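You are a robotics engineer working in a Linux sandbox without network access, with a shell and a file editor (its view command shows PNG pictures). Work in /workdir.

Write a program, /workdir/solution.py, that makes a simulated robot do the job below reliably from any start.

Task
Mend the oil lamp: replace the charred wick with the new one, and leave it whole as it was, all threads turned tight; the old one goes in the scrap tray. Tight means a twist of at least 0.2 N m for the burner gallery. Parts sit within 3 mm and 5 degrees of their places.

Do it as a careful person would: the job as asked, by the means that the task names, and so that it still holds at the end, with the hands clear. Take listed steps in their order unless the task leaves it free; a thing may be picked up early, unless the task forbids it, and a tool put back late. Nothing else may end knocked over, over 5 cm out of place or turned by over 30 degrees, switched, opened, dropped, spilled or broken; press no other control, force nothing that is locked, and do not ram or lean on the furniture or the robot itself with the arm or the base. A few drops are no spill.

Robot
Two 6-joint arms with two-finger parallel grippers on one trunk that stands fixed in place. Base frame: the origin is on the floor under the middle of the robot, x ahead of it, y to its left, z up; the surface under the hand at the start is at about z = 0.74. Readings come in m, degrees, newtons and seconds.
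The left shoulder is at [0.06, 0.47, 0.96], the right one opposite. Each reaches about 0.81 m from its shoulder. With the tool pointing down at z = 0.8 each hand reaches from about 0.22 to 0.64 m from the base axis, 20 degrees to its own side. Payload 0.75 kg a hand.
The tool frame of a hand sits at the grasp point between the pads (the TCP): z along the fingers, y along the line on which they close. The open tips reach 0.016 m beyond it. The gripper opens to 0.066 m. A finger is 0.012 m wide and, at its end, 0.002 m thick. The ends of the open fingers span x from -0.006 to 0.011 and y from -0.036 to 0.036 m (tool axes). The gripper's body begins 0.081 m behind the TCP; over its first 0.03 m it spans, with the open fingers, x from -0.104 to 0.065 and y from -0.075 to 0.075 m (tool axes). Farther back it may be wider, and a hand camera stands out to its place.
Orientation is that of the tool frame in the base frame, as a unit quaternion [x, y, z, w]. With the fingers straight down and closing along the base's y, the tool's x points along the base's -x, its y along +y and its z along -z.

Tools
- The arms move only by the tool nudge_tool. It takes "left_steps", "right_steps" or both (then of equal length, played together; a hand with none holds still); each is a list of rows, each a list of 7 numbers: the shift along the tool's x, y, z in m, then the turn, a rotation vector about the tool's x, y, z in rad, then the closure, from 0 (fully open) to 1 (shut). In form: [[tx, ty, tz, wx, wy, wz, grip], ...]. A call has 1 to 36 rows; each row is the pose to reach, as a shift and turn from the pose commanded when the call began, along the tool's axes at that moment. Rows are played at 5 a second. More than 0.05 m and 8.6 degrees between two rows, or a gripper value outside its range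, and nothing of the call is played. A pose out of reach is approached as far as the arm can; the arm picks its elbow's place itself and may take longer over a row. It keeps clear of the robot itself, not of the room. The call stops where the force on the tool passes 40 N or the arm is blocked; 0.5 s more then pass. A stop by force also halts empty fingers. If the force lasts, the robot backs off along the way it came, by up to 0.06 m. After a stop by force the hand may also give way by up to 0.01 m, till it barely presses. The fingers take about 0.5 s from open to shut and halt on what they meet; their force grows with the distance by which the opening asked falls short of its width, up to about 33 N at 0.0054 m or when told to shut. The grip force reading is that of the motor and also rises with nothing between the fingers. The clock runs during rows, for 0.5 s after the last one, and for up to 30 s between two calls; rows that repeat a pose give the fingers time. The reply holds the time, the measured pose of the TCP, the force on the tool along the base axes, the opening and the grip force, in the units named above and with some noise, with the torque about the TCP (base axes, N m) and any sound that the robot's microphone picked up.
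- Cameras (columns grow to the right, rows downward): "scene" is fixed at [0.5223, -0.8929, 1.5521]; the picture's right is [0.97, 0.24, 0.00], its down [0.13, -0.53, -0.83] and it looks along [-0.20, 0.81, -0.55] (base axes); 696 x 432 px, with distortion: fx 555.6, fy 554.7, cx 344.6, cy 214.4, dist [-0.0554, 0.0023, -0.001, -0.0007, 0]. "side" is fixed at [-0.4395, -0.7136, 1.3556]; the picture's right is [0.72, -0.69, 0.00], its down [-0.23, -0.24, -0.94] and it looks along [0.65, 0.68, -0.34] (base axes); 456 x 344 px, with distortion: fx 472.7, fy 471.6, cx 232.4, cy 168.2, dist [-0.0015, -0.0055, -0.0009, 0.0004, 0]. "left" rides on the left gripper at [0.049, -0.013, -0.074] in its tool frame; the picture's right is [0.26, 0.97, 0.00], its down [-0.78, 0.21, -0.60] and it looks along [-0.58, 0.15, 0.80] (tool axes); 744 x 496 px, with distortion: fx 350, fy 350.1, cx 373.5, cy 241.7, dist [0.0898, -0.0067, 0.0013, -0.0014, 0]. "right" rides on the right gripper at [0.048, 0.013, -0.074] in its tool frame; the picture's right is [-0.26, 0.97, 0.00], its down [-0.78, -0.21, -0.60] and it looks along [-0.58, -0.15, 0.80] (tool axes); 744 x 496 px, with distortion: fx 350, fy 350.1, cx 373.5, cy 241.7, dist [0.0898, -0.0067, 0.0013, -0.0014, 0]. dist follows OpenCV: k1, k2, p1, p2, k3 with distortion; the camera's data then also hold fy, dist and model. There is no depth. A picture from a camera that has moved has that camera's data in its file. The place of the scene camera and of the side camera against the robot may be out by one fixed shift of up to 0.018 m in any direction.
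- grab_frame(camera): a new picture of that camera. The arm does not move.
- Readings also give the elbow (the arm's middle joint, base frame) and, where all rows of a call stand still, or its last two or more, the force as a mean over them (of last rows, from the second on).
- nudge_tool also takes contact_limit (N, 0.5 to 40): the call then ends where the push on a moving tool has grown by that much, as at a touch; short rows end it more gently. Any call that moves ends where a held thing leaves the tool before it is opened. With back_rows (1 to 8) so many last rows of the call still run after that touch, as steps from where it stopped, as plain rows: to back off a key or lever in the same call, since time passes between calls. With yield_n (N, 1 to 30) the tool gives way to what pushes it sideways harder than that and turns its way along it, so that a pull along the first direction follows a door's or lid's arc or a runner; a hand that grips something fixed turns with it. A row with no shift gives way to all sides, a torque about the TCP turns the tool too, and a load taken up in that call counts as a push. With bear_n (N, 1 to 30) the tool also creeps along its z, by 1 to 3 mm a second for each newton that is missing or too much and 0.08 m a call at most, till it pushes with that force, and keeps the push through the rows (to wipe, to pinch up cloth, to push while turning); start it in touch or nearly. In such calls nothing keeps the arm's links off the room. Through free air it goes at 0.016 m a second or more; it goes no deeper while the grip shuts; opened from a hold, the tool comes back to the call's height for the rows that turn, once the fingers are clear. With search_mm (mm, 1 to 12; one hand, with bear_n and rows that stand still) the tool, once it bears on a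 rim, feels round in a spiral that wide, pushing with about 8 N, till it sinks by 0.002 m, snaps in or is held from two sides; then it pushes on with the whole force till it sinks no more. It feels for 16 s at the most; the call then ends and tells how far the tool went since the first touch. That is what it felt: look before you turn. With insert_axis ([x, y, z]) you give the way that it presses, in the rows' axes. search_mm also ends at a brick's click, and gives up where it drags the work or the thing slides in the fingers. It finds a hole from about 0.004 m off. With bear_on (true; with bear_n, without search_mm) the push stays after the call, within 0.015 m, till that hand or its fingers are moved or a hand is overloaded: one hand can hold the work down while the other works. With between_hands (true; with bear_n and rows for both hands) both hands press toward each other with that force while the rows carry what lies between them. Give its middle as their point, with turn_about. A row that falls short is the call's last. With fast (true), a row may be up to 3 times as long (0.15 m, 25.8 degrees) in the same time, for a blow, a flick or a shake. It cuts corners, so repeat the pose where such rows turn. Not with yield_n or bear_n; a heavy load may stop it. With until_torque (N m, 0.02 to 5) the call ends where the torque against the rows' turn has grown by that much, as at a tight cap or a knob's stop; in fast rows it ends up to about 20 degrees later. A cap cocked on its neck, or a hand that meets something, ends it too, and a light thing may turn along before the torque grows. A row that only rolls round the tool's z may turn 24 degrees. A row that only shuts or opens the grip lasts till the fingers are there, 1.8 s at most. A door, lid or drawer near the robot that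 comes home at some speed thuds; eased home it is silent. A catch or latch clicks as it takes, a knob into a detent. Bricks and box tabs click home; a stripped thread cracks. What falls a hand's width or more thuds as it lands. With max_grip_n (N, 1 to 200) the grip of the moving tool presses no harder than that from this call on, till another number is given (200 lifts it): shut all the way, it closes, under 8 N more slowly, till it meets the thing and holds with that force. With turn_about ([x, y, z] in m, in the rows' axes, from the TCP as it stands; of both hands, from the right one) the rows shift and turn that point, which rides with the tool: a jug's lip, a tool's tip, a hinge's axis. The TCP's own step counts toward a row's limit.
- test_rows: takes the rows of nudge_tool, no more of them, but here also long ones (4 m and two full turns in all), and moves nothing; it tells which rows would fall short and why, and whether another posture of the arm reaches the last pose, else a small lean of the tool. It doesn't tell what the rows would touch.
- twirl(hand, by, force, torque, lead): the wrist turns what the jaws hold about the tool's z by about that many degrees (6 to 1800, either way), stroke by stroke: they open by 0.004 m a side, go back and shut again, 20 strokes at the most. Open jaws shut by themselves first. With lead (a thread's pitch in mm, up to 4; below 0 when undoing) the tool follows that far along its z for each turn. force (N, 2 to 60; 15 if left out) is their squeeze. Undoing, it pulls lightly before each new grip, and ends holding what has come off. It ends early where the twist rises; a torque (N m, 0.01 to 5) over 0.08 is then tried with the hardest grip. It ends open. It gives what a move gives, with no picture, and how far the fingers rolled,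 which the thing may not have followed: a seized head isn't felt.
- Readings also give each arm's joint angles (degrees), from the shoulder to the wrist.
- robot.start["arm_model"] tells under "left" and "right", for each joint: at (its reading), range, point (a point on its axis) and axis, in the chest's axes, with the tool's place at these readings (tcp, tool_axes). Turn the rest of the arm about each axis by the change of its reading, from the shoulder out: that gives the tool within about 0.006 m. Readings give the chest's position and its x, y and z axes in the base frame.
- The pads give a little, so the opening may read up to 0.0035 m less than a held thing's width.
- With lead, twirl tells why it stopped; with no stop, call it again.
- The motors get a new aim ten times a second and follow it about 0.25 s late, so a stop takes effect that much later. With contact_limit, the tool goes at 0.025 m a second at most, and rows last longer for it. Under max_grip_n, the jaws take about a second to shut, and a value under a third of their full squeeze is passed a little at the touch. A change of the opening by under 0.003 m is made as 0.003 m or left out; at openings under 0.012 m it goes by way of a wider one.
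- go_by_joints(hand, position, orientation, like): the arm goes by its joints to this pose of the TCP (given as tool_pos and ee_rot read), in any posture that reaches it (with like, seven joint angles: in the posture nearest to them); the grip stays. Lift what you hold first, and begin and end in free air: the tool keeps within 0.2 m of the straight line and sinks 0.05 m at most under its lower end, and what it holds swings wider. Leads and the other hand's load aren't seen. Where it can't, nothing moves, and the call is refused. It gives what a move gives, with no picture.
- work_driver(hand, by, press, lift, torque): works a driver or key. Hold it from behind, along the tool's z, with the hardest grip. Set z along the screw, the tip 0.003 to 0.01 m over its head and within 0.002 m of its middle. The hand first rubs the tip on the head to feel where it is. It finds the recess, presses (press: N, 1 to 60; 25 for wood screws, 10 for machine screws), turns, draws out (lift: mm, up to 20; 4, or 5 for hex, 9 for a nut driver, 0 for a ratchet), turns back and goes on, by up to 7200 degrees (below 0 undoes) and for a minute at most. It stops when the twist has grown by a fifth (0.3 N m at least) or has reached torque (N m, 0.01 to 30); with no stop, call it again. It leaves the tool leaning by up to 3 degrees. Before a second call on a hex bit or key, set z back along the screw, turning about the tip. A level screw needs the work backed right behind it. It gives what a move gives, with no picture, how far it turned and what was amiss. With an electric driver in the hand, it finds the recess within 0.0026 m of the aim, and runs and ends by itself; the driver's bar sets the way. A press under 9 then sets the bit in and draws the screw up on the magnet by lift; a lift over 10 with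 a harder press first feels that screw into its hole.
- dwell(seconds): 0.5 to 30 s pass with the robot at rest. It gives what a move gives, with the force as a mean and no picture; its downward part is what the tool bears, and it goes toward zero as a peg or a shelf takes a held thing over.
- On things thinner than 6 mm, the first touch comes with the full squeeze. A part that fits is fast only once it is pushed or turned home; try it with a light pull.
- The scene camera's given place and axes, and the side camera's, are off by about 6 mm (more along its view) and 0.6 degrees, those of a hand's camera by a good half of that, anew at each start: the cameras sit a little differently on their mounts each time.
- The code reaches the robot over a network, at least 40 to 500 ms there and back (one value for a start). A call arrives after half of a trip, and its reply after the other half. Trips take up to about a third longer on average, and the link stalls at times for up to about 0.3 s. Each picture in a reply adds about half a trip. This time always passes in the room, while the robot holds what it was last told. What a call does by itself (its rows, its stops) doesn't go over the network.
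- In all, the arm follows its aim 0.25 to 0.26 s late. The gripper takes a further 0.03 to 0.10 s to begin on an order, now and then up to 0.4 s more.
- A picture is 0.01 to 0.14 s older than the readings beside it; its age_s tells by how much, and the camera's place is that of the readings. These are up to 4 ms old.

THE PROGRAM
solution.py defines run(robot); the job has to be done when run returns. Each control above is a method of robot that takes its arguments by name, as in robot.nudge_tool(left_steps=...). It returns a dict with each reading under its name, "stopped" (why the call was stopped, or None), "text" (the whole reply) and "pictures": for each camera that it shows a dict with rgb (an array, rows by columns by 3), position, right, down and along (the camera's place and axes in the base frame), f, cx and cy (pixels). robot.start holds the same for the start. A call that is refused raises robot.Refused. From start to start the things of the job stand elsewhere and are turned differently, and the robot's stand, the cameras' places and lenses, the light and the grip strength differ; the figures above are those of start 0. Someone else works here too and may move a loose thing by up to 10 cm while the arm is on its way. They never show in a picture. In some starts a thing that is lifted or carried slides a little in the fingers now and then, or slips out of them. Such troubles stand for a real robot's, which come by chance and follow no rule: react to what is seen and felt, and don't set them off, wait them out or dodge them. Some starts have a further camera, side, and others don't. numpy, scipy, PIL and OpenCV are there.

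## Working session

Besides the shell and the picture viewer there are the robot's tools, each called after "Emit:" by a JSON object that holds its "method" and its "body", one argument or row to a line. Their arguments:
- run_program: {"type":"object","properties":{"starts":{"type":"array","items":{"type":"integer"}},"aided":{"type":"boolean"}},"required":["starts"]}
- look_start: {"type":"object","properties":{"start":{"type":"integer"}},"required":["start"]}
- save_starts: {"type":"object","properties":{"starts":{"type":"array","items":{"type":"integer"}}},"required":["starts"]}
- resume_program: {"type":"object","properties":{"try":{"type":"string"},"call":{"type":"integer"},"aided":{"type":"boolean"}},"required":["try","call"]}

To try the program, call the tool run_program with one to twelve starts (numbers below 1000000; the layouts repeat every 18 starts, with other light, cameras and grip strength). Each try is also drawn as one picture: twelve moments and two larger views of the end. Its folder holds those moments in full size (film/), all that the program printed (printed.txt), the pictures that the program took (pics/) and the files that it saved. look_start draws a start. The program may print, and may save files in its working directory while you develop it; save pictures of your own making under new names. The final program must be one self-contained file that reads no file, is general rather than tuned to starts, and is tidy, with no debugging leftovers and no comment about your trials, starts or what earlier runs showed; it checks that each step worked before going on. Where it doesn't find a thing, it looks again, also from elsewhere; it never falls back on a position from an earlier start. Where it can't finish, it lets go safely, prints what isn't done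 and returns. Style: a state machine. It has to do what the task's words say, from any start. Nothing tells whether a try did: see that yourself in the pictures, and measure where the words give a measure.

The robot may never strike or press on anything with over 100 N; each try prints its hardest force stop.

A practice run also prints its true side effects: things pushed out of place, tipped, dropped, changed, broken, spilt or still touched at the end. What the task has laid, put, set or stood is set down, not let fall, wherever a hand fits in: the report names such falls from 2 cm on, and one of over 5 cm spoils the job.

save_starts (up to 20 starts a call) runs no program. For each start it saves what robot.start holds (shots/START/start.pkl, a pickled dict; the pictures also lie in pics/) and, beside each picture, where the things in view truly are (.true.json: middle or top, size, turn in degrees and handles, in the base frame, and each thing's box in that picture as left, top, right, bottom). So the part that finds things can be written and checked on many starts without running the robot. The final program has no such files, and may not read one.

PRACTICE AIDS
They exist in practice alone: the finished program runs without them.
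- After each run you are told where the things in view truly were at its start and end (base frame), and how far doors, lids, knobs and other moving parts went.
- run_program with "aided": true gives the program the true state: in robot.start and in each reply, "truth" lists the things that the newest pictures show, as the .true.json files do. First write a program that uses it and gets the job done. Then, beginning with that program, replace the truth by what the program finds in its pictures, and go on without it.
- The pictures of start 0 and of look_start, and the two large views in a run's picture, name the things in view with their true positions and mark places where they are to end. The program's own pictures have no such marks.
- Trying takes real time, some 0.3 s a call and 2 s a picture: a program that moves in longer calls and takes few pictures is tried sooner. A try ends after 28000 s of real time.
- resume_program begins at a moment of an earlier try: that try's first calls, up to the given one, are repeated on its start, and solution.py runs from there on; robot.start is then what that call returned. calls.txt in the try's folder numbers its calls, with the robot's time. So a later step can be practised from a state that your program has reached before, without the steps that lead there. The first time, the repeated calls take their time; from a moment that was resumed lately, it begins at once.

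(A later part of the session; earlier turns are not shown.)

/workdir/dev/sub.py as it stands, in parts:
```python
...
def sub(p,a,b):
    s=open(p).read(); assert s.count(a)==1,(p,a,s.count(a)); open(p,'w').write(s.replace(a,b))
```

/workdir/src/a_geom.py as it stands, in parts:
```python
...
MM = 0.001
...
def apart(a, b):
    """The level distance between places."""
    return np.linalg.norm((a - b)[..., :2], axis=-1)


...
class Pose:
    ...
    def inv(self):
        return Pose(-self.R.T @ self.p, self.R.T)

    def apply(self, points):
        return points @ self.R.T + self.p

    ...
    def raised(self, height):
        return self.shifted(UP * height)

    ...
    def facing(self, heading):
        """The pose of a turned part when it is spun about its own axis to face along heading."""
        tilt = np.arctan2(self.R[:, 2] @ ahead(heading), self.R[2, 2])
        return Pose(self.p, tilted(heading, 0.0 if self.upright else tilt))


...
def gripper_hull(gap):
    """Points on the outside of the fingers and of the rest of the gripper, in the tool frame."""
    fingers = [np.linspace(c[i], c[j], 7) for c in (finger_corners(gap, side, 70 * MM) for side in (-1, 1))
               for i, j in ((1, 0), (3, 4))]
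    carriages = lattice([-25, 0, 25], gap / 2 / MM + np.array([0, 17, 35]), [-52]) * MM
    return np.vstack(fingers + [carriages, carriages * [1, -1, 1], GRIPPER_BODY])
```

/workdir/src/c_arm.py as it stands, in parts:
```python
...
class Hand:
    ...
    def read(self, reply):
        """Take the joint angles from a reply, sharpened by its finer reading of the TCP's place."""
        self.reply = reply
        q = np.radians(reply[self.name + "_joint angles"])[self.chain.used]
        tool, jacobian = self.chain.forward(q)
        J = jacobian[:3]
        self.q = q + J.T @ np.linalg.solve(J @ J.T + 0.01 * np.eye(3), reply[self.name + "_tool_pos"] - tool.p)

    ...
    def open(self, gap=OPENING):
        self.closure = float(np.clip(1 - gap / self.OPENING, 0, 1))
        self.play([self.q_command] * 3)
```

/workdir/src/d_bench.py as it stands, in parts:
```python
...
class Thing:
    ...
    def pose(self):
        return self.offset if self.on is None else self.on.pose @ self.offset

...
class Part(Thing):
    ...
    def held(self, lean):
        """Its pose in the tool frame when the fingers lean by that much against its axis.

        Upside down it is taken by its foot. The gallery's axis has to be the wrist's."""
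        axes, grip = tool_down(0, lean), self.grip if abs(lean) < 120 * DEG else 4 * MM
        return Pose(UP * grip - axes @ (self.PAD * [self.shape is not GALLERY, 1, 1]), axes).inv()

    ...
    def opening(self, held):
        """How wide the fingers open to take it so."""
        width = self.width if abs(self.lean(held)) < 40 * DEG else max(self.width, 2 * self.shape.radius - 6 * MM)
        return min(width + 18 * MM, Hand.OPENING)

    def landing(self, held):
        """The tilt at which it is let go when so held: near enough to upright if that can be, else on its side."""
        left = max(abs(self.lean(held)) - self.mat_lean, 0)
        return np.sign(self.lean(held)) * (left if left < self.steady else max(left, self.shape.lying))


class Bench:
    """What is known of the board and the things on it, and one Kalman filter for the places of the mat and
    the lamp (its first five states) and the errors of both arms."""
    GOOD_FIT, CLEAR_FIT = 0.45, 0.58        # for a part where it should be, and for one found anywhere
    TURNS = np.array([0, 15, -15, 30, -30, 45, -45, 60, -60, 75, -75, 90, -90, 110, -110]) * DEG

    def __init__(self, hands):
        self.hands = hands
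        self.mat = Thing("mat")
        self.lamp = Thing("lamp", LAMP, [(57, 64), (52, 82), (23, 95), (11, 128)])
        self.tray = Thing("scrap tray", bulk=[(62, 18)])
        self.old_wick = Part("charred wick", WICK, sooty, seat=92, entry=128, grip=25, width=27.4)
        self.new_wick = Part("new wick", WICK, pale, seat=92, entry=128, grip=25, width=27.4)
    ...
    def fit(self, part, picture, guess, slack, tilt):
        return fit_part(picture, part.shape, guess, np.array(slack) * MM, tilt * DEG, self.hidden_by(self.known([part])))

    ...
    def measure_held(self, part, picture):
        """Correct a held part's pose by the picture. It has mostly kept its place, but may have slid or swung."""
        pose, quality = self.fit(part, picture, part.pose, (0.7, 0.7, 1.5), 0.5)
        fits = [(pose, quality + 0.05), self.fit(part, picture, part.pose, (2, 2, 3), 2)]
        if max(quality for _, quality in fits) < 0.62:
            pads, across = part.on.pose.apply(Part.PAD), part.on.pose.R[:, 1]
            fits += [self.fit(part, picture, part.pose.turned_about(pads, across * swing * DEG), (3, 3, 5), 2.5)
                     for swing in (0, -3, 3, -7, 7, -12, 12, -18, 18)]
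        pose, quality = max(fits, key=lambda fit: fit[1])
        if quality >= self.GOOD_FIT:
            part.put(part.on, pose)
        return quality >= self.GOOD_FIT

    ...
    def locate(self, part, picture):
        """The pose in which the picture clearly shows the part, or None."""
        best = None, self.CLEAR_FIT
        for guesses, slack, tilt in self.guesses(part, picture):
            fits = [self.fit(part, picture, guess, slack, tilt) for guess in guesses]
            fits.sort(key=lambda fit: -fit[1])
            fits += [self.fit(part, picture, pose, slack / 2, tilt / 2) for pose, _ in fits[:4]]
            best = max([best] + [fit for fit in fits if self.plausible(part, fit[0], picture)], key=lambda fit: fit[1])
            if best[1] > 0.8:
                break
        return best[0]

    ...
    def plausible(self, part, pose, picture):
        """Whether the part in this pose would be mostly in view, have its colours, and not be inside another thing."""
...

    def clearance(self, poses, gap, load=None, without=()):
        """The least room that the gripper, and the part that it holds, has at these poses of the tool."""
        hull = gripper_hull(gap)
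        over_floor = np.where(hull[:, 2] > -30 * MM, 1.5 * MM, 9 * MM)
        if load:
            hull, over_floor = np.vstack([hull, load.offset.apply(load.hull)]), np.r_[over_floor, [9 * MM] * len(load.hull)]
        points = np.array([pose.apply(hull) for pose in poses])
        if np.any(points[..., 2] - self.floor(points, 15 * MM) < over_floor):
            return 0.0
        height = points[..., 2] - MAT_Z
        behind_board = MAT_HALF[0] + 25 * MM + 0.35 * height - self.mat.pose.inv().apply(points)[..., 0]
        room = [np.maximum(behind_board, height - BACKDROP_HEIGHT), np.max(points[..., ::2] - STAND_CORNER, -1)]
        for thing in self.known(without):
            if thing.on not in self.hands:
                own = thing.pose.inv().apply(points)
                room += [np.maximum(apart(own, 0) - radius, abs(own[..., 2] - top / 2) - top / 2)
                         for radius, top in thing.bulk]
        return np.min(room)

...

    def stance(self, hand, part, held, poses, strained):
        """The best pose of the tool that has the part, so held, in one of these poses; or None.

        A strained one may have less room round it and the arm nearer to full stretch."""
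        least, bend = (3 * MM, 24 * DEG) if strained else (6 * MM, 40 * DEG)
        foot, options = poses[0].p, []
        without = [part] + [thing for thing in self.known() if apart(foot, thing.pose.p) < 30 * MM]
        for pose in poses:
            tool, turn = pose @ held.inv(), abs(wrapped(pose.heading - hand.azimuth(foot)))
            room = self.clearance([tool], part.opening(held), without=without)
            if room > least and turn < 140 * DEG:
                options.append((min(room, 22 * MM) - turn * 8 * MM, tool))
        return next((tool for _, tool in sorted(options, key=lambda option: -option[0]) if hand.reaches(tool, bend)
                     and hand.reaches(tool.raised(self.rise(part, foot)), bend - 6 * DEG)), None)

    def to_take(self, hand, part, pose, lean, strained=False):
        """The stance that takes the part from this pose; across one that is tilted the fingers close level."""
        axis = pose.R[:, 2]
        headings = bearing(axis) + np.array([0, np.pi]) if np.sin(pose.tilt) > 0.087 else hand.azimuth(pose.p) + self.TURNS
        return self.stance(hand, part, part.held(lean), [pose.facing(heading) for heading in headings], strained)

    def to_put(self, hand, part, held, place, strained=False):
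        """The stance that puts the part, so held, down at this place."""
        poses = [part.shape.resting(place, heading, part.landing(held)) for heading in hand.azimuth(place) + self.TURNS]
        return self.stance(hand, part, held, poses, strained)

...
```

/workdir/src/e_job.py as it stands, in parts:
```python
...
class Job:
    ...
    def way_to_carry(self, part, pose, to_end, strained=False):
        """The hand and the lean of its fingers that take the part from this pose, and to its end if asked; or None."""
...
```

```bash
cd /workdir; cat src/e_job.py
```

```text
# ---------------------------------------------------------------- the job

class State(Enum):
    SURVEY = auto()
    CHOOSE = auto()
    SEARCH = auto()
    GRASP = auto()
    UNSCREW = auto()
    LOOSEN = auto()
    LIFT = auto()
    SET_DOWN = auto()
    INSERT = auto()
    TIGHTEN = auto()
    RECOVER = auto()
    FINISH = auto()


class Job:
    """The state machine. Each state is the method of that name, which returns the next state."""
    MOST_STEPS, MOST_REPEATS = 200, 4       # states in all; times that the same trouble may come
    LEANS = np.outer([0, 10, 20, 28, 36, 45, 53, 62, 75, 90, 135, 150], [1, -1]).ravel()[1:] * DEG
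    ROLL_LIMIT = 140 * DEG
    TIGHT = 0.36                            # N m as read at the wrist

    def __init__(self, robot):
        self.robot = robot
        self.hands = [Hand(robot, "left"), Hand(robot, "right")]
        self.bench = Bench(self.hands)
        self.hand, self.calibrated = self.hands[0], []
        self.part = self.origin = self.goal = None      # what is being moved, what it rested on, what it is to rest on
        self.lean = 0.0
        self.threaded = self.tight = True

    def run(self):
        state, troubles = State.SURVEY, Counter()
        for _ in range(self.MOST_STEPS):
            try:
                state = getattr(self, state.name.lower())()
            except (Trouble, self.robot.Refused) as trouble:
                print("%s: %s" % (state.name.lower(), trouble))
                troubles[str(trouble)] += 1
                state = State.RECOVER if troubles[str(trouble)] < self.MOST_REPEATS else State.FINISH
            if state is State.FINISH:
                break
        self.finish()

    # ----- getting about

    def travel(self, goal):
        way = self.bench.route(self.hand, goal)
        if way is None:
            raise Trouble("no clear way for the %s hand" % self.hand.name)
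        self.hand.move(*way)

    def draw_up(self):
        """Go straight up until the hand, and what it holds, is clear of everything."""
        hand, bench = self.hand, self.bench
        poses = [hand.pose.raised(lift) for lift in np.arange(0.03, 0.2, 0.01)]
        poses = [pose for pose in poses if hand.reaches(pose, 15 * DEG)] or [hand.pose]
        hand.move(next((pose for pose in poses if bench.clearance([pose], hand.gap, bench.load(hand)) > 15 * MM),
                       poses[-1]), speed=0.04, learn=False)

    def aside(self, hand, forward=0.24, inward=0.05, heading=0.0):
        """A pose above everything on the bench, given from the hand's shoulder."""
        side = -np.sign(hand.chain.shoulder[1])
        return Pose(hand.chain.shoulder * [1, 1, 0] + [forward, side * inward, MAT_Z + 0.32], tool_down(side * heading))

    def view(self, aim, turn, back, height, lean=0.0):
        """Go to face a place from that far back, or farther if need be; tells whether there is such a pose."""
        hand = self.hand
        heading = hand.azimuth(aim) + turn
        for extra in lattice(np.arange(0, 0.3, 0.05), [0, 0.06]):
            place = aim * [1, 1, 0] - (back + extra[0]) * ahead(heading - turn / 2) + UP * (MAT_Z + height + extra[1])
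            pose = Pose(place, tool_down(heading, lean))
            if self.bench.clearance([pose], hand.gap, self.bench.load(hand)) > 25 * MM and hand.reaches(pose):
                way = self.bench.route(hand, pose)
                if way:
                    hand.move(*way)
                    return True
        return False

    def use(self, hand):
        """Make this the working hand: the other one goes aside, and this one learns its errors."""
        if hand is not self.hand:
            self.travel(self.aside(self.hand))
            self.hand = hand
        if hand not in self.calibrated:
            self.calibrate()
            self.calibrated.append(hand)

    def calibrate(self):
        """Look at the lamp from several sides, fitting all pictures so far after each one."""
        hand, bench = self.hand, self.bench
        pictures, prior = self.find_board()
        for turn, back, height, lean in ((-25, 0.15, 0.22, 0), (25, 0.14, 0.14, 12), (-50, 0.1, 0.2, 0), (0, 0.1, 0.3, 0)):
            if self.view(bench.lamp.pose.p, turn * DEG, back, height, lean * DEG):
                picture = hand.snapshot()
                if not self.calibrated:
                    bench.centre_mat(pictures + [picture])
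                if bench.calibrate(hand, pictures + [picture], True, prior):
                    pictures.append(picture)
        if len(pictures) < 3:
            raise Trouble("the %s camera does not make out the lamp" % hand.name)

    def find_board(self):
        """Look from one side after another until the mat and the lamp are made out.

        Gives that picture in a list, and what the filter held before it."""
        hand, bench = self.hand, self.bench
        for forward, inward, heading in ((0.24, 0.17, 60), (0.22, 0.3, 35), (0.2, 0.1, 35), (0.22, 0.36, 75), (0.2, 0.25, 5)):
            hand.move(self.aside(hand, forward, inward, heading * DEG))
            picture = hand.snapshot()
            if not self.calibrated:
                mat = find_mat([picture])
                lamp = mat and find_lamp(picture, mat)
                if not lamp:
                    continue
                bench.adopt(np.r_[mat.p[:2], 0, lamp.p[:2], bench.state[5:]])
            prior = bench.state, bench.cov
            if bench.calibrate(hand, [picture], rough=True):
                return [picture], prior
        raise Trouble("the lamp is not found")

    def find(self, thing):
        """Look for a thing where it last was, then all over the board, from one side after another."""
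        bench = self.bench
        aims = list(bench.mat.pose.apply(lattice([0], [-0.15, 0, -0.3, 0.15, 0.3], [0])))
        if thing.offset:
            aims = [thing.pose.p] + sorted(aims, key=lambda aim: apart(aim, thing.pose.p))
        for turn in (0, 40, -40):
            for aim in aims:
                if (self.view(aim, turn * DEG, 0.04, 0.29 if thing is bench.chimney else 0.21)
                        and bench.spot(thing, bench.look(self.hand))):
                    return
        raise Trouble("the %s is not found" % thing.name)

    # ----- planning

    def end_of(self, part):
        """What the part is to rest on in the end, and where its foot then is."""
        if part is self.bench.old_wick:
            return self.bench.tray, self.bench.tray.pose.p + UP * TRAY_FLOOR
        return self.bench.lamp, self.bench.lamp.pose.p + UP * part.seat

    def missing(self):
        """The parts that are not yet as they should be, in the order in which they go to their ends."""
        bench = self.bench
        return [part for part in bench.parts if part.on is not self.end_of(part)[0]
                or part.on is bench.lamp and not bench.seated(part) or part is bench.gallery and not self.tight]

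    def way_to_carry(self, part, pose, to_end, strained=False):
        """The hand and the lean of its fingers that take the part from this pose, and to its end if asked; or None."""
        bench = self.bench
        most = part.lamp_lean if to_end or bench.at_lamp(pose.p) and pose.upright else max(pose.tilt, 45 * DEG)
        ways = [(hand, lean) for lean in self.LEANS if pose.tilt - 50 * DEG < abs(lean) < most + DEG for hand in self.hands]
        for hand, lean in sorted(ways, key=lambda way: abs(way[1]) + 25 * DEG * (way[0] is not self.hand)):
            if bench.to_take(hand, part, pose, lean, strained) and (
                    not to_end or bench.to_put(hand, part, part.held(lean), self.end_of(part)[1], strained)):
                return hand, lean
        return None

    def free_place(self):
        """A place on the mat for the held part, out of the way, from which it can be taken on."""
        hand, bench, part = self.hand, self.bench, self.part
        places = bench.mat.pose.apply(lattice(*(np.arange(-half + 0.035, half - 0.035, 0.015) for half in MAT_HALF), [0]))
        lying = abs(part.landing(part.offset)) > part.steady
        reach = np.hypot(part.shape.radius, part.shape.height / 2) if lying else part.shape.radius
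        if part is bench.old_wick:
            cost = np.max([apart(places, either.chain.shoulder) for either in self.hands], 0)
        else:
            wanted = [0.05, 0.11, 0] if part is bench.chimney and not lying else [-0.04, 0.17, 0]
            cost = apart(places, bench.lamp.pose.p + np.array(wanted) * [1, np.sign(hand.chain.shoulder[1]), 1])
        for other in bench.known([part]):
            distance, tall = apart(places, other.pose.p), max(other.bulk[:, 1].max(), part.shape.height) > 60 * MM
            cost += 2 * np.maximum((120 if tall or other is bench.tray else 80) * MM - distance, 0)
            cost[distance < other.bulk[0, 0] + reach + 15 * MM] = np.inf
        for place in [places[i] for i in np.argsort(cost)[:200] if cost[i] < np.inf]:
            tool = bench.to_put(hand, part, part.offset, place)
            way = tool and self.way_to_carry(part, tool @ part.offset if lying else Pose(place), not lying)
            if way and abs(part.landing(part.held(way[1]))) < part.steady:
                return place
        raise Trouble("no place to put down the " + part.name)

    # ----- handling

    def holds(self):
        return self.hand.closure == 1 and self.hand.gap > 12 * MM

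    def check_hold(self):
        """Make sure that the part is still in the fingers, and see how it sits there."""
        if not self.holds():
            raise Trouble("the %s has left the fingers" % self.part.name)
        picture = self.bench.look(self.hand)
        if not self.bench.measure_held(self.part, picture):
            print("the %s is hard to make out in the fingers" % self.part.name)
        return picture

    def take_hold(self):
        """Shut the fingers on the part, which they centre between them."""
        hand, part = self.hand, self.part
        pose = part.pose.facing(hand.pose.heading)
        hand.shut()
        if not self.holds() or pose.upright and abs(hand.gap - part.width) > 3.5 * MM:
            raise Trouble("the %s is not in the fingers" % part.name)
        part.put(hand, pose)
        part.offset.p[1] = 0

    def above(self, tool):
        """The tool's pose raised till the fingertips are clear of the part and of what it sits among."""
        among = self.bench.stack() if self.part.on is self.bench.lamp else [self.part]
        return tool.raised(max(part.top for part in among) + 30 * MM - tool.p[2])

    def release(self, on, pose):
        """Let go of the part, which is to have this pose, draw back and see that it has; gives the next state."""
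        hand, part = self.hand, self.part
        hand.relax()
        hand.open(max(hand.gap + 14 * MM, part.opening(hand.pose.inv() @ pose) - 4 * MM))
        part.put(on, pose)
        hand.move(self.above(hand.pose), speed=0.05)
        hand.open()
        seen = self.bench.measure(part, self.bench.look(hand), (1.5, 1.5, 1.5 if on is self.bench.lamp else 0.3))
        return State.CHOOSE if seen else State.SEARCH

    def regrip(self, roll, height):
        """Take the gallery, whose foot is at that height in the lamp, anew with the wrist at this roll."""
        hand, bench, part = self.hand, self.bench, self.part
        hand.relax()
        hand.open()
        part.on, part.offset = bench.lamp, Pose(UP * height)
        hand.twist(roll - hand.roll)
        bench.doubt_lamp(1.5 * MM)
        bench.look(hand)
        hand.settle(part.pose.facing(hand.pose.heading) @ part.held(0).inv(), within=0.7 * MM)
        self.take_hold()

    def press(self, force=7.0):
        """Bear down on the held part, so that the lamp does not turn with it."""
        self.hand.follow([self.hand.pose], push=force)

    def comes_up(self):
        """Whether the held part follows a short pull; if not, it is let down again."""
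        hand = self.hand
        hand.relax()
        start = hand.pose
        for pull in (4 * MM, 7 * MM):
            hand.move(start.raised(pull), speed=0.02, learn=False)
            if hand.wrench[2] < -6.5:
                break
            if hand.pose.p[2] - start.p[2] > 2.5 * MM:
                return True
        hand.move(start, speed=0.02, learn=False)
        self.bench.doubt_lamp(2 * MM)
        return False

    # ----- the states

    def survey(self):
        self.hands[1].move(self.aside(self.hands[1]))
        self.use(self.hands[0])
        picture = self.bench.look(self.hand)
        for thing in (self.bench.tray, self.bench.new_wick):
            if not self.bench.spot(thing, picture):
                self.find(thing)
        return State.CHOOSE

    def choose(self):
        """Decide from where the parts are which one to move next, where to, and with which hand.

        What has fallen over is stood up first; what sits in the lamp above the next part due is put aside."""
        bench, missing = self.bench, self.missing()
        if not missing:
            return State.FINISH
        fallen = [part for part in missing if part.on is bench.mat and not part.pose.upright]
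        in_the_way = bench.in_the_way(missing[0])
        self.part = part = (fallen or in_the_way or missing[:1])[-1]
        ends = [False] if fallen or in_the_way else [True, False]
        for strained, to_end in [(strained, to_end) for strained in (False, True) for to_end in ends]:
            way = self.way_to_carry(part, part.pose, to_end, strained)
            if way:
                self.use(way[0])
                self.goal, self.lean = self.end_of(part)[0] if to_end else bench.mat, way[1]
                return State.GRASP
        raise Trouble("neither hand can take the " + part.name)

    def search(self):
        """Look for the part. Until it is found it rests on nothing, and the hand keeps clear of its last place."""
        self.part.on, self.part.offset = None, self.part.pose
        self.find(self.part)
        return State.CHOOSE

    def grasp(self):
        hand, bench, part = self.hand, self.bench, self.part
        for approach in range(2):
            grasp = bench.to_take(hand, part, part.pose, self.lean) or bench.to_take(hand, part, part.pose, self.lean, True)
            if grasp is None:
                return State.CHOOSE
            if approach == 0:
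                self.travel(self.above(grasp))
                before, picture = part.pose, bench.look(hand)
                if not bench.check(part, picture):
                    raise Trouble("the %s is not where it was" % part.name)
                if apart(before.p, part.pose.p) > 10 * MM or before.R[:, 2] @ part.pose.R[:, 2] < np.cos(10 * DEG):
                    return State.CHOOSE
        hand.open(part.opening(part.held(self.lean)))
        hand.move(self.above(grasp), speed=0.05)
        hand.settle(self.above(grasp), within=0.8 * MM)
        if hand.lower(grasp.raised(1 * MM), 15 * MM):
            raise Trouble("the fingers met something beside the " + part.name)
        hand.settle(grasp, within=0.8 * MM, tries=2)
        self.origin, seated = part.on, bench.seated(part)
        self.take_hold()
        if part is bench.gallery and seated:
            return State.TIGHTEN if self.goal is bench.lamp else State.UNSCREW if self.threaded else State.LIFT
        return State.LOOSEN if part is bench.tube and seated and bench.old_wick.on is bench.lamp else State.LIFT

    def unscrew(self):
        hand, part = self.hand, self.part
        needed, turned = 2 * np.pi * THREAD_LENGTH / PITCH + 110 * DEG, 0.0
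        self.tight = False
        for _ in range(8):
            self.press()
            if turned == 0:
                for step in (5 * DEG, 10 * DEG, 10 * DEG):
                    hand.twist(step)
                    turned += step
            stroke = min(self.ROLL_LIMIT - hand.roll, max(needed - turned, self.ROLL_LIMIT))
            hand.twist(stroke)
            turned += stroke
            if turned > needed - 10 * DEG and self.comes_up():
                self.threaded = False
                part.put(hand, self.bench.lamp.pose.raised(part.seat + THREAD_LENGTH + 4 * MM).facing(hand.pose.heading))
                return State.LIFT
            self.regrip(-self.ROLL_LIMIT, part.seat + min(turned / (2 * np.pi) * PITCH, THREAD_LENGTH))
        raise Trouble("the gallery does not come off its thread")

    def loosen(self):
        """Draw the tube up a little. If the wick clings in it, circle so that the centre tube pushes it off."""
        hand, bench = self.hand, self.bench
        hand.relax()
        start = hand.pose
        for radius in np.array([2.5, 3, 3.5, 3.5, 4, 4]) * MM:
            hand.move(start.raised(18 * MM), speed=0.03)
            if not bench.wick_in_tube(self.check_hold(), 26 * MM):
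                return State.LIFT
            low = start.raised(8 * MM)
            hand.move(low, *(low.shifted(radius * ahead(angle)) for angle in np.arange(9) * np.pi / 4), low,
                      speed=0.02, learn=False)
            bench.doubt_lamp(1 * MM)
        hand.lower(start.raised(-3 * MM), 3 * MM)
        raise Trouble("the wick clings in its tube")

    def lift(self):
        hand, bench, part = self.hand, self.bench, self.part
        from_lamp = self.origin is bench.lamp
        top = hand.pose.raised(bench.rise(part, part.pose.p) if from_lamp else 15 * MM)
        if from_lamp and not self.comes_up():
            raise Trouble("the %s sticks in the lamp" % part.name)
        hand.move(top, speed=0.05)
        bench.doubt_lamp(1 * MM)
        if part is bench.gallery and from_lamp:
            hand.twist(-hand.roll)
        picture = self.check_hold()
        if part is bench.tube and from_lamp and bench.old_wick.on is bench.lamp and bench.wick_in_tube(picture, 12 * MM):
            print("the wick has come along with its tube, which goes back")
            self.goal = bench.lamp
        return State.INSERT if self.goal is bench.lamp else State.SET_DOWN

    def set_down(self):
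        hand, bench, part = self.hand, self.bench, self.part
        place = self.free_place() if self.goal is bench.mat else self.end_of(part)[1]
        for approach in range(2):
            pose = bench.to_put(hand, part, part.offset, place) or bench.to_put(hand, part, part.offset, place, True)
            if pose is None:
                self.goal = bench.mat
                return State.SET_DOWN
            if approach == 0:
                self.travel(pose.raised(25 * MM))
                picture = self.check_hold()
                if self.goal is bench.tray and not bench.tray_surrounds(place, picture):
                    self.find(bench.tray)
                    return State.SET_DOWN
        hand.move(pose.raised(5 * MM), speed=0.05)
        if not hand.lower(pose.raised(-9 * MM), 2.5 * MM):
            raise Trouble("nothing bears the " + part.name)
        lying = abs(part.landing(part.offset)) > part.steady
        return self.release(self.goal, part.pose if lying else Pose(np.r_[part.pose.p[:2], place[2]]).facing(pose.heading))

    def insert(self):
        """Lower the part onto the lamp. Where it catches, lift it a little, look, and try again close by."""
        hand, bench, part = self.hand, self.bench, self.part
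        guide = {bench.tube: bench.stack()[:1], bench.gallery: [bench.tube]}.get(part, [bench.lamp])[0]
        seat, rest = self.end_of(part)[1], part.seat + THREAD_LENGTH * (part is bench.gallery)
        pose = bench.to_put(hand, part, part.offset, seat) or bench.to_put(hand, part, part.offset, seat, True)
        if pose is None or abs(part.lean(part.offset)) > part.lamp_lean + 5 * DEG:
            self.goal = bench.mat
            return State.SET_DOWN

        def holding_at(height, shift=0.0):
            centre = (guide if height > part.entry - 6 * MM else bench.lamp).pose.p
            return Pose(np.r_[centre[:2], MAT_Z + height] + shift).facing(pose.heading) @ part.offset.inv()

        self.travel(holding_at(part.seat + bench.rise(part, seat)))
        self.check_hold()
        if hand.lower(holding_at(part.entry + 4 * MM), 10 * MM):
            hand.move(hand.pose.raised(4 * MM), speed=0.03, learn=False)
        for attempt in range(12):
            self.check_hold()
            height = part.pose.p[2] - MAT_Z
            shift = 0.5 * MM * np.sqrt(max(attempt - 1, 0)) * ahead(2.4 * attempt)
            hand.settle(holding_at(height, shift), part.offset.p, tries=6 if height > part.entry else 2)
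            caught = (height > part.entry - 3 * MM and hand.lower(hand.pose.raised(part.entry - 4 * MM - height), 4.5 * MM)
                      or hand.lower(holding_at(rest + 3 * MM), 7 * MM) or hand.lower(holding_at(rest - 8 * MM), 3 * MM))
            bench.doubt_lamp(0.7 * MM)
            if caught:
                self.check_hold()
                if part.pose.p[2] - MAT_Z < rest + 2 * MM:
                    break
            hand.move(hand.pose.raised(4 * MM), speed=0.03, learn=False)
        else:
            raise Trouble("the %s does not go into its place" % part.name)
        if part is bench.gallery:
            return State.TIGHTEN
        return self.release(bench.lamp, bench.lamp.pose.raised(part.seat).facing(pose.heading))

    def tighten(self):
        hand, bench, part = self.hand, self.bench, self.part
        self.threaded, turned = True, 0.0
        for _ in range(8):
            self.press(4.0)
            before = hand.roll
            ran = hand.twist(-self.ROLL_LIMIT - hand.roll, until_torque=0.15)
            turned += before - hand.roll
            if not ran:
                self.press()
                while hand.wrench[5] < self.TIGHT and hand.roll > -self.ROLL_LIMIT - 25 * DEG:
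                    hand.twist(-2 * DEG)
                if hand.wrench[5] >= self.TIGHT:
                    self.tight = True
                    break
            self.regrip(self.ROLL_LIMIT, part.seat + max(THREAD_LENGTH - turned / (2 * np.pi) * PITCH, 0))
        else:
            raise Trouble("the gallery does not get tight")
        hand.relax()
        hand.open()
        hand.twist(-hand.roll)
        bench.doubt_lamp(1.5 * MM)
        return self.release(bench.lamp, bench.lamp.pose.raised(part.seat).facing(hand.pose.heading))

    def recover(self):
        """Get the hand clear. A part that is still held is put down unless it is seated; any other is looked for."""
        hand, bench, part = self.hand, self.bench, self.part
        if part is None:
            return State.SURVEY
        if part.on is hand:
            if self.holds() and not bench.seated(part):
                self.draw_up()
                self.goal = bench.mat
                return State.SET_DOWN
            below = bench.lamp.pose.raised(part.seat) if bench.at_lamp(part.pose.p) else Pose(np.r_[part.pose.p[:2], MAT_Z])
            part.on, part.offset = None, below
        hand.relax()
        hand.open(max(hand.gap, part.width + 14 * MM))
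        self.draw_up()
        hand.open()
        return State.SEARCH

    def finish(self):
        """Put down what is still held, take the hand away and tell what is not done."""
        bench = self.bench
        try:
            if self.part and self.recover() is State.SET_DOWN:
                self.set_down()
            self.travel(self.aside(self.hand))
        except (Trouble, self.robot.Refused) as trouble:
            print("finish: %s" % trouble)
        for part in self.missing() if bench.tray.offset else bench.parts[:2]:
            loose = part is bench.gallery and part.on is bench.lamp
            print("not done: the %s is not %s" % (part.name, "tight" if loose else "in its place"))


def run(robot):
    Job(robot).run()
```

```bash
cd /workdir; cat dev/hook.py; cat dev/lg; cat dev/sub.py; cat dev/x5.py; cat dev/plan.py; cat dev/plan2.py; cat dev/lib.py
```

```text
# ---- dev only
import pickle as _pk, time as _tm, traceback as _tb
np.set_printoptions(precision=2, suppress=True, linewidth=200, floatmode='fixed')
RESUME=None; SNAPS=[]; SPY=None; JOB=None; TAG=['']
class Spy:
    def __init__(s,r):
        s.r=r; s.start=r.start; s.Refused=r.Refused; s.n=0; s.t=0; s.log=[]; s.truth={}; s.fresh=set(); s.old=[]
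        if RESUME:
            import glob,json,os
            d='/workdir/runs/'+RESUME[0]; _,log,st=_pk.load(open(d+'/log.pkl','rb'))
            def pic(b): j=json.load(open(b+'.json')); j['rgb']=cv2.imread(b+'.png')[...,::-1].copy(); return j
            s.start=dict(st,pictures={k:pic(d+'/pics/000_'+k) for k in ('left','right','scene','side') if os.path.exists(d+'/pics/000_'+k+'.png')})
            fs=sorted((f for f in glob.glob(d+'/pics/*.png') if not os.path.basename(f).startswith('000')),key=lambda f:int(os.path.basename(f).split('_')[0]))
            for k,kw,rep in log[:RESUME[1]]:
                s.old.append((k,kw,dict(rep,pictures={kw['camera']:pic(fs.pop(0)[:-4])}) if k=='grab_frame' else rep))
        s.note(s.start)
    def note(s,rep):
        if rep.get('pictures'): s.fresh=set()
        for t in rep.get('truth',[]): s.truth[t['name']]=t; s.fresh.add(t['name'])
        s.t=rep.get('time',s.t)
    def __getattr__(s,k):
        def f(**kw):
            if s.n<len(s.old):
                assert s.old[s.n][0]==k,(s.n,k); rep=s.old[s.n][2]
                for a in kw:
                    if a.endswith('steps') and (np.shape(kw[a])!=np.shape(s.old[s.n][1][a]) or abs(np.array(kw[a])-s.old[s.n][1][a]).max()>3e-4): P('REPLAY DIFFERS')
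            else: rep=getattr(s.r,k)(**kw)
            s.n+=1; s.note(rep); s.log.append((k,kw,{a:b for a,b in rep.items() if a!='pictures'}))
            extra=[l for l in rep['text'].split('\n') if not l.startswith(('time','left','right','chest','taken'))]
            if extra or rep['stopped']: P('[%s]'%k,rep['stopped'],extra)
            return rep
        return f
LOG=open('log.txt','w')
def P(*a): print('%3d %5.0f'%(SPY.n,SPY.t),*a,file=LOG,flush=True)
def wrap(cls,name,after):
    f=getattr(cls,name)
    def g(self,*a,**k):
        r=f(self,*a,**k); after(self,r,*a,**k); return r
    setattr(cls,name,g)
def state_wrap(name):
    f=getattr(Job,name)
    def g(self):
        TAG[0]=name+' '+(self.part.name if self.part and name!='choose' else ''); P('==',TAG[0],self.hand.name,'lean %.0f'%(self.lean/DEG),'->',self.goal and self.goal.name)
        try: return f(self)
        except Exception as e:
            P('!!',repr(e))
            if SPY.truth:
                SPY.grab_frame(camera='scene'); P('  WHERE',[(k,*(np.array(t['centre'])*1e3).round().astype(int).tolist(),t.get('tilt')) for k,t in SPY.truth.items() if k in SPY.fresh and 'centre' in t and k not in('leaflet','parts board')])
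            raise
    setattr(Job,name,g)
for _s in State: state_wrap(_s.name.lower())
def _cal(b,ok,hand,pics,rough=False,prior=None):
    c,su,s=b.last; pic=pics[-1]; L=SPY.truth.get('oil lamp')
    P('   cal','ok ' if ok else 'BAD','mat %d/%d lamp %d/%d'%(*c[0],*c[1]),'sur %.0f'%su,'dlamp',s[3:5]*1e3,'local',s[-6:-3]*1e3,'lamp-mat',b.mat.pose.inv().apply(b.lamp.pose.p)[:2]*1e3,'n',len(pics),'err',hand.error[:6]/DEG if len(pics)>1 else '')
    SNAPS.append(dict(n=SPY.n,tag=TAG[0],hand=hand.name,gain=hand.gain,pose=(pic.pose.p,pic.pose.R),tool=(pic.tool.p,pic.tool.R),gap=pic.gap,ok=ok,
      things={t.name:(t.pose.p,t.pose.R,t.on and t.on.name) for t in b.known()+[b.mat]},truth={k:SPY.truth[k] for k in SPY.fresh}))
wrap(Bench,'calibrate',_cal)
TN={'chimney':'lamp chimney','lamp':'oil lamp'}
def true_foot(name):
    t=SPY.truth.get(TN.get(name,name))
    return None if t is None or TN.get(name,name) not in SPY.fresh else np.r_[t['centre'][:2],t['foot_top_z'][0]]
def _fit(b,r,part,pic,guess,slack,tilt):
    pose,q=r; tf=true_foot(part.name); L=SPY.truth.get('oil lamp'); extra=''
    if tf is not None and L: extra='err %s tilt %s'%((pose.p-b.lamp.pose.p-tf+np.r_[L['centre'][:2],MAT_Z])*1e3,SPY.truth[TN.get(part.name,part.name)]['tilt'])
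    rel=pic.tool.inv()@pose
    P('   fit',part.name,'q %.2f'%q,'d',(pose.p-guess.p)*1e3,'axis',pose.R[:2,2]/DEG,'rel lamp',(pose.p-b.lamp.pose.p)*1e3,('in tool %s'%(rel.p*1e3)) if part.on in b.hands else '',extra)
wrap(Bench,'fit',_fit)
def _follow(h,r,poses,push=0.0,**k):
    e=h.pose.minus(poses[-1]); P('      go z %.1f'%((h.pose.p[2]-MAT_Z)*1e3),'off',(e[:3]@rot(UP*h.azimuth(h.pose.p)))*1e3,'%.2f'%(np.linalg.norm(e[3:5])/DEG),'W',h.wrench,'gap %.1f'%(h.gap*1e3),'push' if push else '')
wrap(Hand,'follow',_follow)
wrap(Hand,'twist',lambda h,r,a,**k:P('      twist %.0f roll %.1f'%(a/DEG,h.roll/DEG),'z %.1f'%((h.pose.p[2]-MAT_Z)*1e3),'W',h.wrench,'gap %.1f'%(h.gap*1e3),k or '',r))
wrap(Hand,'shut',lambda h,r:P('      shut gap %.1f'%(h.gap*1e3),'grip',h.reply[h.name+'_finger_force'],'W',h.wrench))
wrap(Hand,'lower',lambda h,r,g,s:P('     lower ->',r))
wrap(Bench,'spot',lambda b,r,t,p:P('   spot',t.name,r,r and t.pose.p*1e3))
def _look(b,r,hand):
    if SPY.truth: P('       truth',[(k.split()[-1],*(np.array(SPY.truth[k]['centre'])*1e3).round().astype(int).tolist(),int(SPY.truth[k]['yaw'])) for k in ('oil lamp','burner gallery') if k in SPY.fresh])
wrap(Bench,'look',_look)
def run(robot):
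    global SPY,JOB
    SPY=Spy(robot)
    try: JOB=Job(SPY); JOB.run()
    except Exception: P(_tb.format_exc()); raise
    finally: _pk.dump((SNAPS,SPY.log,{k:v for k,v in robot.start.items() if k!='pictures'}),open('log.pkl','wb')); print('calls',SPY.n,'time',SPY.t,'cpu %.0f'%_tm.process_time())
#!/bin/bash
# lg RUN [from to] : compact log
f=$(ls -d /workdir/runs/$1* | head -1)/log.txt
grep -v truth $f | awk -v a=${2:-0} -v b=${3:-99999} '($1+0>=a && $1+0<=b) || $1 !~ /^[0-9]+$/' | sed 's/  */ /g; s/\[ /[/g' | cut -c1-${W:-170}
A,B,C,D,E=['/workdir/src/'+f for f in ('a_geom.py','b_vision.py','c_arm.py','d_bench.py','e_job.py')]; H='/workdir/dev/hook.py'
def sub(p,a,b):
    s=open(p).read(); assert s.count(a)==1,(p,a,s.count(a)); open(p,'w').write(s.replace(a,b))

def _exp(self):
    b=self.bench; rng=np.random.default_rng(int(abs(SPY.start['left_tool_pos'][0]*1e4)+abs(SPY.start['right_tool_pos'][1]*1e5))); self.survey(); h=self.hand
    over_lamp=rng.random()<0.25
    for part in (b.new_wick,b.chimney,b.gallery,b.spreader,b.tube,b.old_wick):
        self.part=part; self.goal=b.mat
        try:
            for _ in range(3):
                ways=[l for l in self.LEANS if abs(l)<=part.lamp_lean+.01 and b.to_take(h,part,part.pose,l)]
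                self.lean=ways[0]; st=self.grasp()
                if st is not State.CHOOSE: break
            while st is not State.SET_DOWN: st=getattr(self,st.name.lower())()
            if part is b.chimney and over_lamp: off=ahead(rng.random()*6.28)*rng.random()*0.012; h.move(h.pose.shifted(off).raised(-rng.random()*0.015)); h.open()
            else:
                for _ in range(200):
                    place=b.mat.pose.apply(np.array([rng.uniform(-.1,.09),rng.uniform(-.14,.24),0]))
                    if all(apart(place,o.pose.p)>o.bulk[0,0]+0.035 for o in b.known([part])):
                        t=b.to_put(h,part,part.offset,place); way=t and b.route(h,t.raised(rng.uniform(0.03,0.1)))
                        if way: break
                d=unit((way[-1].p-h.pose.p)*[1,1,0]); h.move(*way); play=h.play
                for _ in range(20):
                    g=h.pose.turned_about(h.pose.p,ahead(rng.random()*6.28)*rng.uniform(*((5,20) if part in (b.chimney,b.spreader) else (25,55)))*DEG)
                    if h.reaches(g) and b.clearance([g],h.gap,part)>0.015: h.move(g); break
                def opening(cmds,**k):
                    rows=[]
                    for i,q in enumerate(cmds):
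                        s=h.command.inv()@h.chain.forward(q)[0]; rows.append([*map(float,s.p),*map(float,rotvec(s.R)),1.0 if i<1 else float(1-(h.gap+0.006)/0.066)])
                    h.read(SPY.nudge_tool(left_steps=rows)); h.command,h.q_command=h.chain.forward(cmds[-1])[0],cmds[-1]; return True
                h.play=opening; h.move(h.pose.shifted(d*0.025),speed=0.06,learn=False); del h.play; h.open()
            h.move(h.pose.raised(0.02)); SPY.dwell(seconds=3); SPY.grab_frame(camera='scene'); n=TN.get(part.name,part.name)
            t=SPY.truth[n]; c=np.array(t['centre']); print(part.name,'from',(part.pose.p*1e3).round(),'->',c*1e3,'tilt',t['tilt'],'fresh',n in SPY.fresh,flush=True)
            part.bulk=np.array([[np.hypot(part.shape.radius,part.shape.height/2),t['foot_top_z'][1]-MAT_Z]]); part.put(b.mat,Pose(np.r_[c[:2],MAT_Z])); shape=part.shape; part.shape=None
            TAG[0]='view '+part.name; b.look(h)
            for turn in (0,40,-40):
                aim=np.r_[c[:2]+rng.normal(size=2)*0.04,MAT_Z]
                if self.view(aim,turn*DEG,0.04,0.29 if apart(c,b.lamp.pose.p)<0.06 else 0.21): b.look(h)
            if apart(c,b.lamp.pose.p)<0.05 and part is not b.new_wick: break
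        except Trouble as e:
            print(part.name,'TROUBLE call',SPY.n,str(e)[:80]); break
Job.run=_exp
exec(open('/workdir/dev/lib.py').read()); exec(open('/workdir/dev/shots.py').read())
class Fake:
    Refused=KeyError
    def __init__(s,st): s.start=st
_H={}
def job_for(s):
    import copy
    if s not in _H:
        st,T=shot(s); j=Job(Fake(st)); _H[s]=(j,T)
    j,T=_H[s]; j=copy.deepcopy(j); b=j.bench
    L=T['oil lamp']['centre']; B=T['parts board']['centre']
    b.adopt(np.r_[B[:2],0,L[:2],b.state[5:]])
    b.tray.put(b.mat,Pose(np.r_[T['scrap tray']['centre'][:2],MAT_Z])); b.new_wick.put(b.mat,Pose(np.r_[T['new wick']['centre'][:2],MAT_Z]))
    return j,b
def teleport(h,pose):
    q=h.joints_for(pose,h.chain.rest); assert q is not None; h.q=q
def step(j,out):
    """one planned pick and place, without the robot"""
    b=j.bench
    j.use=lambda h:(h is not j.hand and teleport(j.hand,j.aside(j.hand)),setattr(j,'hand',h))
    if j.choose() is State.FINISH: return False
    h,p=j.hand,j.part
    g=b.to_take(h,p,p.pose,j.lean); st=g is None; g=g or b.to_take(h,p,p.pose,j.lean,True)
    h.reply=dict(h.reply,**{h.name+'_finger_gap':0.066})
    w=b.route(h,j.above(g))
    if w is None: raise Trouble('no route to take '+p.name)
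    teleport(h,g); rise=b.rise(p,p.pose.p) if p.on is b.lamp else 0.015
    p.put(h,p.pose.facing(g.heading)); teleport(h,g.raised(rise)); h.reply[h.name+'_finger_gap']=p.width
    place=j.free_place() if j.goal is b.mat else j.end_of(p)[1]
    t=b.to_put(h,p,p.offset,place); st|=t is None; t=t or b.to_put(h,p,p.offset,place,True)
    w2=b.route(h,t.raised(b.rise(p,place) if j.goal is b.lamp else 0.025))
    if w2 is None: raise Trouble('no route to put '+p.name)
    teleport(h,t); lying=abs(p.landing(p.offset))>p.steady
    p.put(j.goal,p.pose if lying else Pose(place)); teleport(h,j.above(t))
    if p is b.gallery: j.tight=j.goal is b.lamp
    out.append('%s:%s%d%s%s'%(p.name.split()[-1][:2],h.name[0],round(j.lean/DEG),'!'*st,'v'*((len(w)>3)+(len(w2)>3)))+(str(((place-b.lamp.pose.p)[:2]*1e3).round().astype(int).tolist()).replace(' ','') if j.goal is b.mat else ''))
    return True
exec(open('/workdir/dev/plan.py').read())
for s in range(int(sys.argv[1]),18,2):
    j,b=job_for(s); out=[]; t=time.time(); teleport(j.hands[1],j.aside(j.hands[1]))
    try:
        while step(j,out) and len(out)<20: pass
    except Trouble as e: out.append('!!'+str(e))
    print(s,*out,'%.1f'%(time.time()-t),flush=True)
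"""offline helpers"""
import pickle,json,glob,numpy as np,cv2,os,sys,time
exec(''.join(open(f).read() for f in sorted(glob.glob('/workdir/src/*.py'))))
np.set_printoptions(precision=2,suppress=True,linewidth=200,floatmode='fixed',sign=' ')
def rundir(r): return sorted(glob.glob('/workdir/runs/%s*'%r))[0]
def pic_data(r,n,cam=None):
    d=rundir(r); calls=[int(l.split()[0]) for l in open(d+'/calls.txt') if 'grab_frame' in l]
    fs=sorted((f for f in glob.glob(d+'/pics/*.png') if not os.path.basename(f).startswith('000')),key=lambda f:int(os.path.basename(f).split('_')[0]))
    b=fs[calls.index(n)][:-4]; d=json.load(open(b+'.json')); d['rgb']=cv2.imread(b+'.png')[...,::-1].copy(); return d
def load(r): return pickle.load(open(rundir(r)+'/log.pkl','rb'))
def snap_pic(r,s):
    p=Picture(pic_data(r,s['n'],s['hand']),s['gain']); p.pose=Pose(*s['pose']); p.tool=Pose(*s['tool']); p.mask_fingers(p.tool.inv()@p.pose,s['gap']); return p
def sheet(T,cols=5,name='m'):
    while len(T)%cols: T.append(T[0]*0)
    cv2.imwrite('/workdir/pics/%s.jpg'%name,np.vstack([np.hstack(T[i:i+cols]) for i in range(0,len(T),cols)])[...,::-1],[1,90])
none=lambda p,e:np.zeros(len(p),bool)
def tile(p,pts,tag,size=320,dots=True,pad=12):
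    uv=p.project(pts); uv=uv[p.inside(uv)]; c=(uv.min(0)+uv.max(0))/2; half=int(np.ptp(uv,axis=0).max()/2+pad); k=size/2/half
    M=np.array([[-k,0,size/2+k*c[0]],[0,-k,size/2+k*c[1]]]); im=cv2.warpAffine((255*np.clip(p.rgb/255,0,1)**0.8).astype(np.uint8),M,(size,size),flags=cv2.INTER_CUBIC)
    if dots:
        for u,v in uv@M[:,:2].T+M[:,2]: cv2.circle(im,(int(u*16),int(v*16)),12,(255,0,255),-1,cv2.LINE_AA,4)
    cv2.putText(im,tag,(3,14),0,0.5,(255,255,0)); return im
def plot(series,title='',w=560,h=340,xl=None,yl=None):
    """series: list of (x,y,rgb)"""
    im=np.full((h,w,3),255,np.uint8); X=np.concatenate([np.ravel(s[0]) for s in series]); Y=np.concatenate([np.ravel(s[1]) for s in series])
    xl=xl or (X.min(),X.max()+1e-9); yl=yl or (Y.min(),Y.max()+1e-9)
    fx=lambda x:int(40+(x-xl[0])/(xl[1]-xl[0])*(w-50)); fy=lambda y:int(h-20-(y-yl[0])/(yl[1]-yl[0])*(h-40))
    def ticks(a,b):
        s=10**np.floor(np.log10((b-a)/4)); s*=next(m for m in (1,2,5,10) if (b-a)/s/m<=8); return np.arange(np.ceil(a/s),np.floor(b/s)+1)*s
    for t in ticks(*xl): cv2.line(im,(fx(t),20),(fx(t),h-20),(220,)*3); cv2.putText(im,'%g'%round(t,4),(fx(t)-12,h-5),0,0.4,(0,0,0))
    for t in ticks(*yl): cv2.line(im,(40,fy(t)),(w-10,fy(t)),(220,)*3); cv2.putText(im,'%g'%round(t,4),(2,fy(t)+4),0,0.4,(0,0,0))
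    for x,y,c in series:
        for a,b in zip(np.ravel(x),np.ravel(y)): cv2.circle(im,(fx(a),fy(b)),2,c,-1)
    cv2.putText(im,title,(44,14),0,0.5,(0,0,0)); return im
```

```bash
cd /workdir; cp -r src old/src_v4; cat > /tmp/e1.py <<'EOF'
exec(open('/workdir/dev/sub.py').read())
sub(D,'''    GOOD_FIT, CLEAR_FIT = 0.45, 0.58        # for a part where it should be, and for one found anywhere
''','''    GOOD_FIT, CLEAR_FIT = 0.45, 0.62        # for a part where it should be, and for one found anywhere
    GLASS_FIT = 0.52                        # for the chimney found aslant, whose edges are faint
''')
sub(D,'''        best = None, self.CLEAR_FIT
''','''        best = None, 0.0
''')
sub(D,'''            best = max([best] + [fit for fit in fits if self.plausible(part, fit[0], picture)], key=lambda fit: fit[1])
''','''            for pose, quality in fits:
                needed = self.GLASS_FIT if part is self.chimney and not pose.upright else self.CLEAR_FIT
                if quality > max(needed, best[1]) and self.plausible(part, pose, picture):
                    best = pose, quality
''')
sub(D,'''    def clearance(self, poses, gap, load=None, without=()):
        """The least room that the gripper, and the part that it holds, has at these poses of the tool."""
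        hull = gripper_hull(gap)
        over_floor = np.where(hull[:, 2] > -30 * MM, 1.5 * MM, 9 * MM)
''','''    def clearance(self, poses, gap, load=None, without=(), tips=1.5 * MM):
        """The least room that the gripper, and the part that it holds, has at these poses of the tool.

        It has none if it is too near the floor; tips is the least height of the fingertips over that."""
        hull = gripper_hull(gap)
        over_floor = np.where(hull[:, 2] > -30 * MM, tips, 9 * MM)
''')
sub(D,'''                own = thing.pose.inv().apply(points)
                room += [np.maximum(apart(own, 0) - radius, abs(own[..., 2] - top / 2) - top / 2)
                         for radius, top in thing.bulk]
''','''                own, lost = thing.pose.inv().apply(points), thing.on is None and thing in self.parts
                room += [np.maximum(apart(own, 0) - radius - 60 * MM * lost, abs(own[..., 2] - top / 2) - top / 2)
                         for radius, top in thing.bulk]
''')
sub(D,'''    def stance(self, hand, part, held, poses, strained):''','''    def stance(self, hand, part, held, poses, strained, tips):''')
sub(D,'''part.opening(held), without=without)''','''part.opening(held), without=without, tips=tips)''')
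sub(D,'''        return self.stance(hand, part, part.held(lean), [pose.facing(heading) for heading in headings], strained)''',
'''        return self.stance(hand, part, part.held(lean), list(map(pose.facing, headings)), strained, tips=1.5 * MM)''')
sub(D,'''        return self.stance(hand, part, held, poses, strained)''','''        return self.stance(hand, part, held, poses, strained, tips=-5 * MM)''')
sub(D,'''                     for swing in (0, -3, 3, -7, 7, -12, 12, -18, 18)]
''','''                     for swing in (0, -3, 3, -7, 7, -12, 12, -18, 18)]
            fits += [self.fit(part, picture, part.pose.raised(-slide * MM), (2, 2, 4), 2) for slide in (10, 18, 26)]
''')
sub(E,'''        for place in [places[i] for i in np.argsort(cost)[:200] if cost[i] < np.inf]:
            tool = bench.to_put(hand, part, part.offset, place)
            way = tool and self.way_to_carry(part, tool @ part.offset if lying else Pose(place), not lying)
            if way and abs(part.landing(part.held(way[1]))) < part.steady:
                return place
''','''        places = [places[i] for i in np.argsort(cost) if cost[i] < np.inf]
        for place in places[:200]:
            tool = bench.to_put(hand, part, part.offset, place)
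            way = tool and self.way_to_carry(part, tool @ part.offset if lying else Pose(place), not lying)
            if way and abs(part.landing(part.held(way[1]))) < part.steady:
                return place
        for place in places:
            if bench.to_put(hand, part, part.offset, place, strained=True):
                return place
''')
sub(E,'''"""A place on the mat for the held part, out of the way, from which it can be taken on."""''','''"""A place on the mat for the held part: out of the way, and if possible one from which it can be taken on."""''')
EOF
python3 /tmp/e1.py; (python3 dev/plan2.py 0 > /tmp/p0.txt 2>&1 &) ; python3 dev/plan2.py 1 > /tmp/p1.txt 2>&1; sleep 5; cat /tmp/p0.txt /tmp/p1.txt | sort -n
```

```text
0 ch:l0[48,118] ga:l0[-57,178] sp:l0[3,238] tu:l0[-72,103] wi:l28 wi:l0 tu:l0 sp:l0 ga:l0 ch:l0 4.2
1 ch:l0[48,118] ga:l0[-57,178] sp:l0[3,238] tu:l0[-72,103] wi:l28 wi:l10 tu:l0 sp:l0 ga:l0 ch:l0 4.3
2 ch:l0[48,118] ga:l0[-57,178] sp:l0[3,238] tu:l0[-72,103] wi:l28 wi:l0 tu:l0 sp:l0 ga:l0 ch:l0 4.2
3 ch:l0[48,118] ga:l0[-57,178] sp:l0[3,238] tu:l0[-72,103] wi:l20 wi:l0 tu:l0 sp:l0 ga:l0 ch:l0 3.9
4 ch:l0[48,118] ga:l0[-57,178] sp:l0[3,238] tu:l0[-72,103] wi:l28 wi:l0 tu:l0 sp:l0 ga:l0 ch:l0 5.1
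5 ch:l0[48,118] ga:l0[-57,178] sp:l0[3,238] tu:l0[-72,103] wi:l28 wi:l0 tu:l0 sp:l0 ga:l0 ch:l0 4.3
6 ch:l20[48,118] ga:l0[-57,178] sp:l0[3,238] tu:l0[-72,103] wi:r20 wi:r20 tu:l0 sp:l0 ga:l0 ch:l20 7.0
7 ch:l0[48,118] ga:l0[-57,178] sp:l0[3,238] tu:l0[-72,103] wi:l28 wi:l0 tu:l0 sp:l0 ga:l0 ch:l0 4.3
8 ch:l0[48,118] ga:l0[-57,178] sp:l0[3,238] tu:l0[-72,103] wi:l28 wi:l0 tu:l0 sp:l0 ga:l0 ch:l0 4.3
9 ch:l0[48,118] ga:l0[-57,178] sp:l0[3,238] tu:l0[-72,103] wi:l20 wi:l0 tu:l0 sp:l0 ga:l0 ch:l0 4.0
10 ch:l0[48,118] ga:l0[-57,178] sp:l0[3,238] tu:l0[-72,103] wi:l28 wi:l0 tu:l0 sp:l0 ga:l0 ch:l0 4.2
11 ch:l0[48,118] ga:l0[-57,178] sp:l0[3,238] tu:l0[-72,103] wi:l20 wi:l0 tu:l0 sp:l0 ga:l0 ch:l0 4.3
12 ch:l0[48,118] ga:l0[-57,178] sp:l0[3,238] tu:l0[-72,103] wi:l28 wi:l0 tu:l0 sp:l0 ga:l0 ch:l0 4.2
13 ch:l0[48,118] ga:l0[-57,178] sp:l0[3,238] tu:l0[-72,103] wi:l28 wi:l0 tu:l0 sp:l0 ga:l0 ch:l0 4.2
14 ch:l0[48,118] ga:l0[-57,178] sp:l0[3,238] tu:l0[-72,103] wi:l36 wi:l10 tu:l0 sp:l0 ga:l0 ch:l0 5.0
15 ch:l0[48,118] ga:l0[-57,178] sp:l0[3,238] tu:l0[-72,103] wi:l28 wi:l0 tu:l0 sp:l0 ga:l0 ch:l0 4.4
17 ch:l0[48,118] ga:l0[-57,178] sp:l0[3,238] tu:l0[-72,103] wi:l28 wi:l0 tu:l0 sp:l0 ga:l0 ch:l0 4.3
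```

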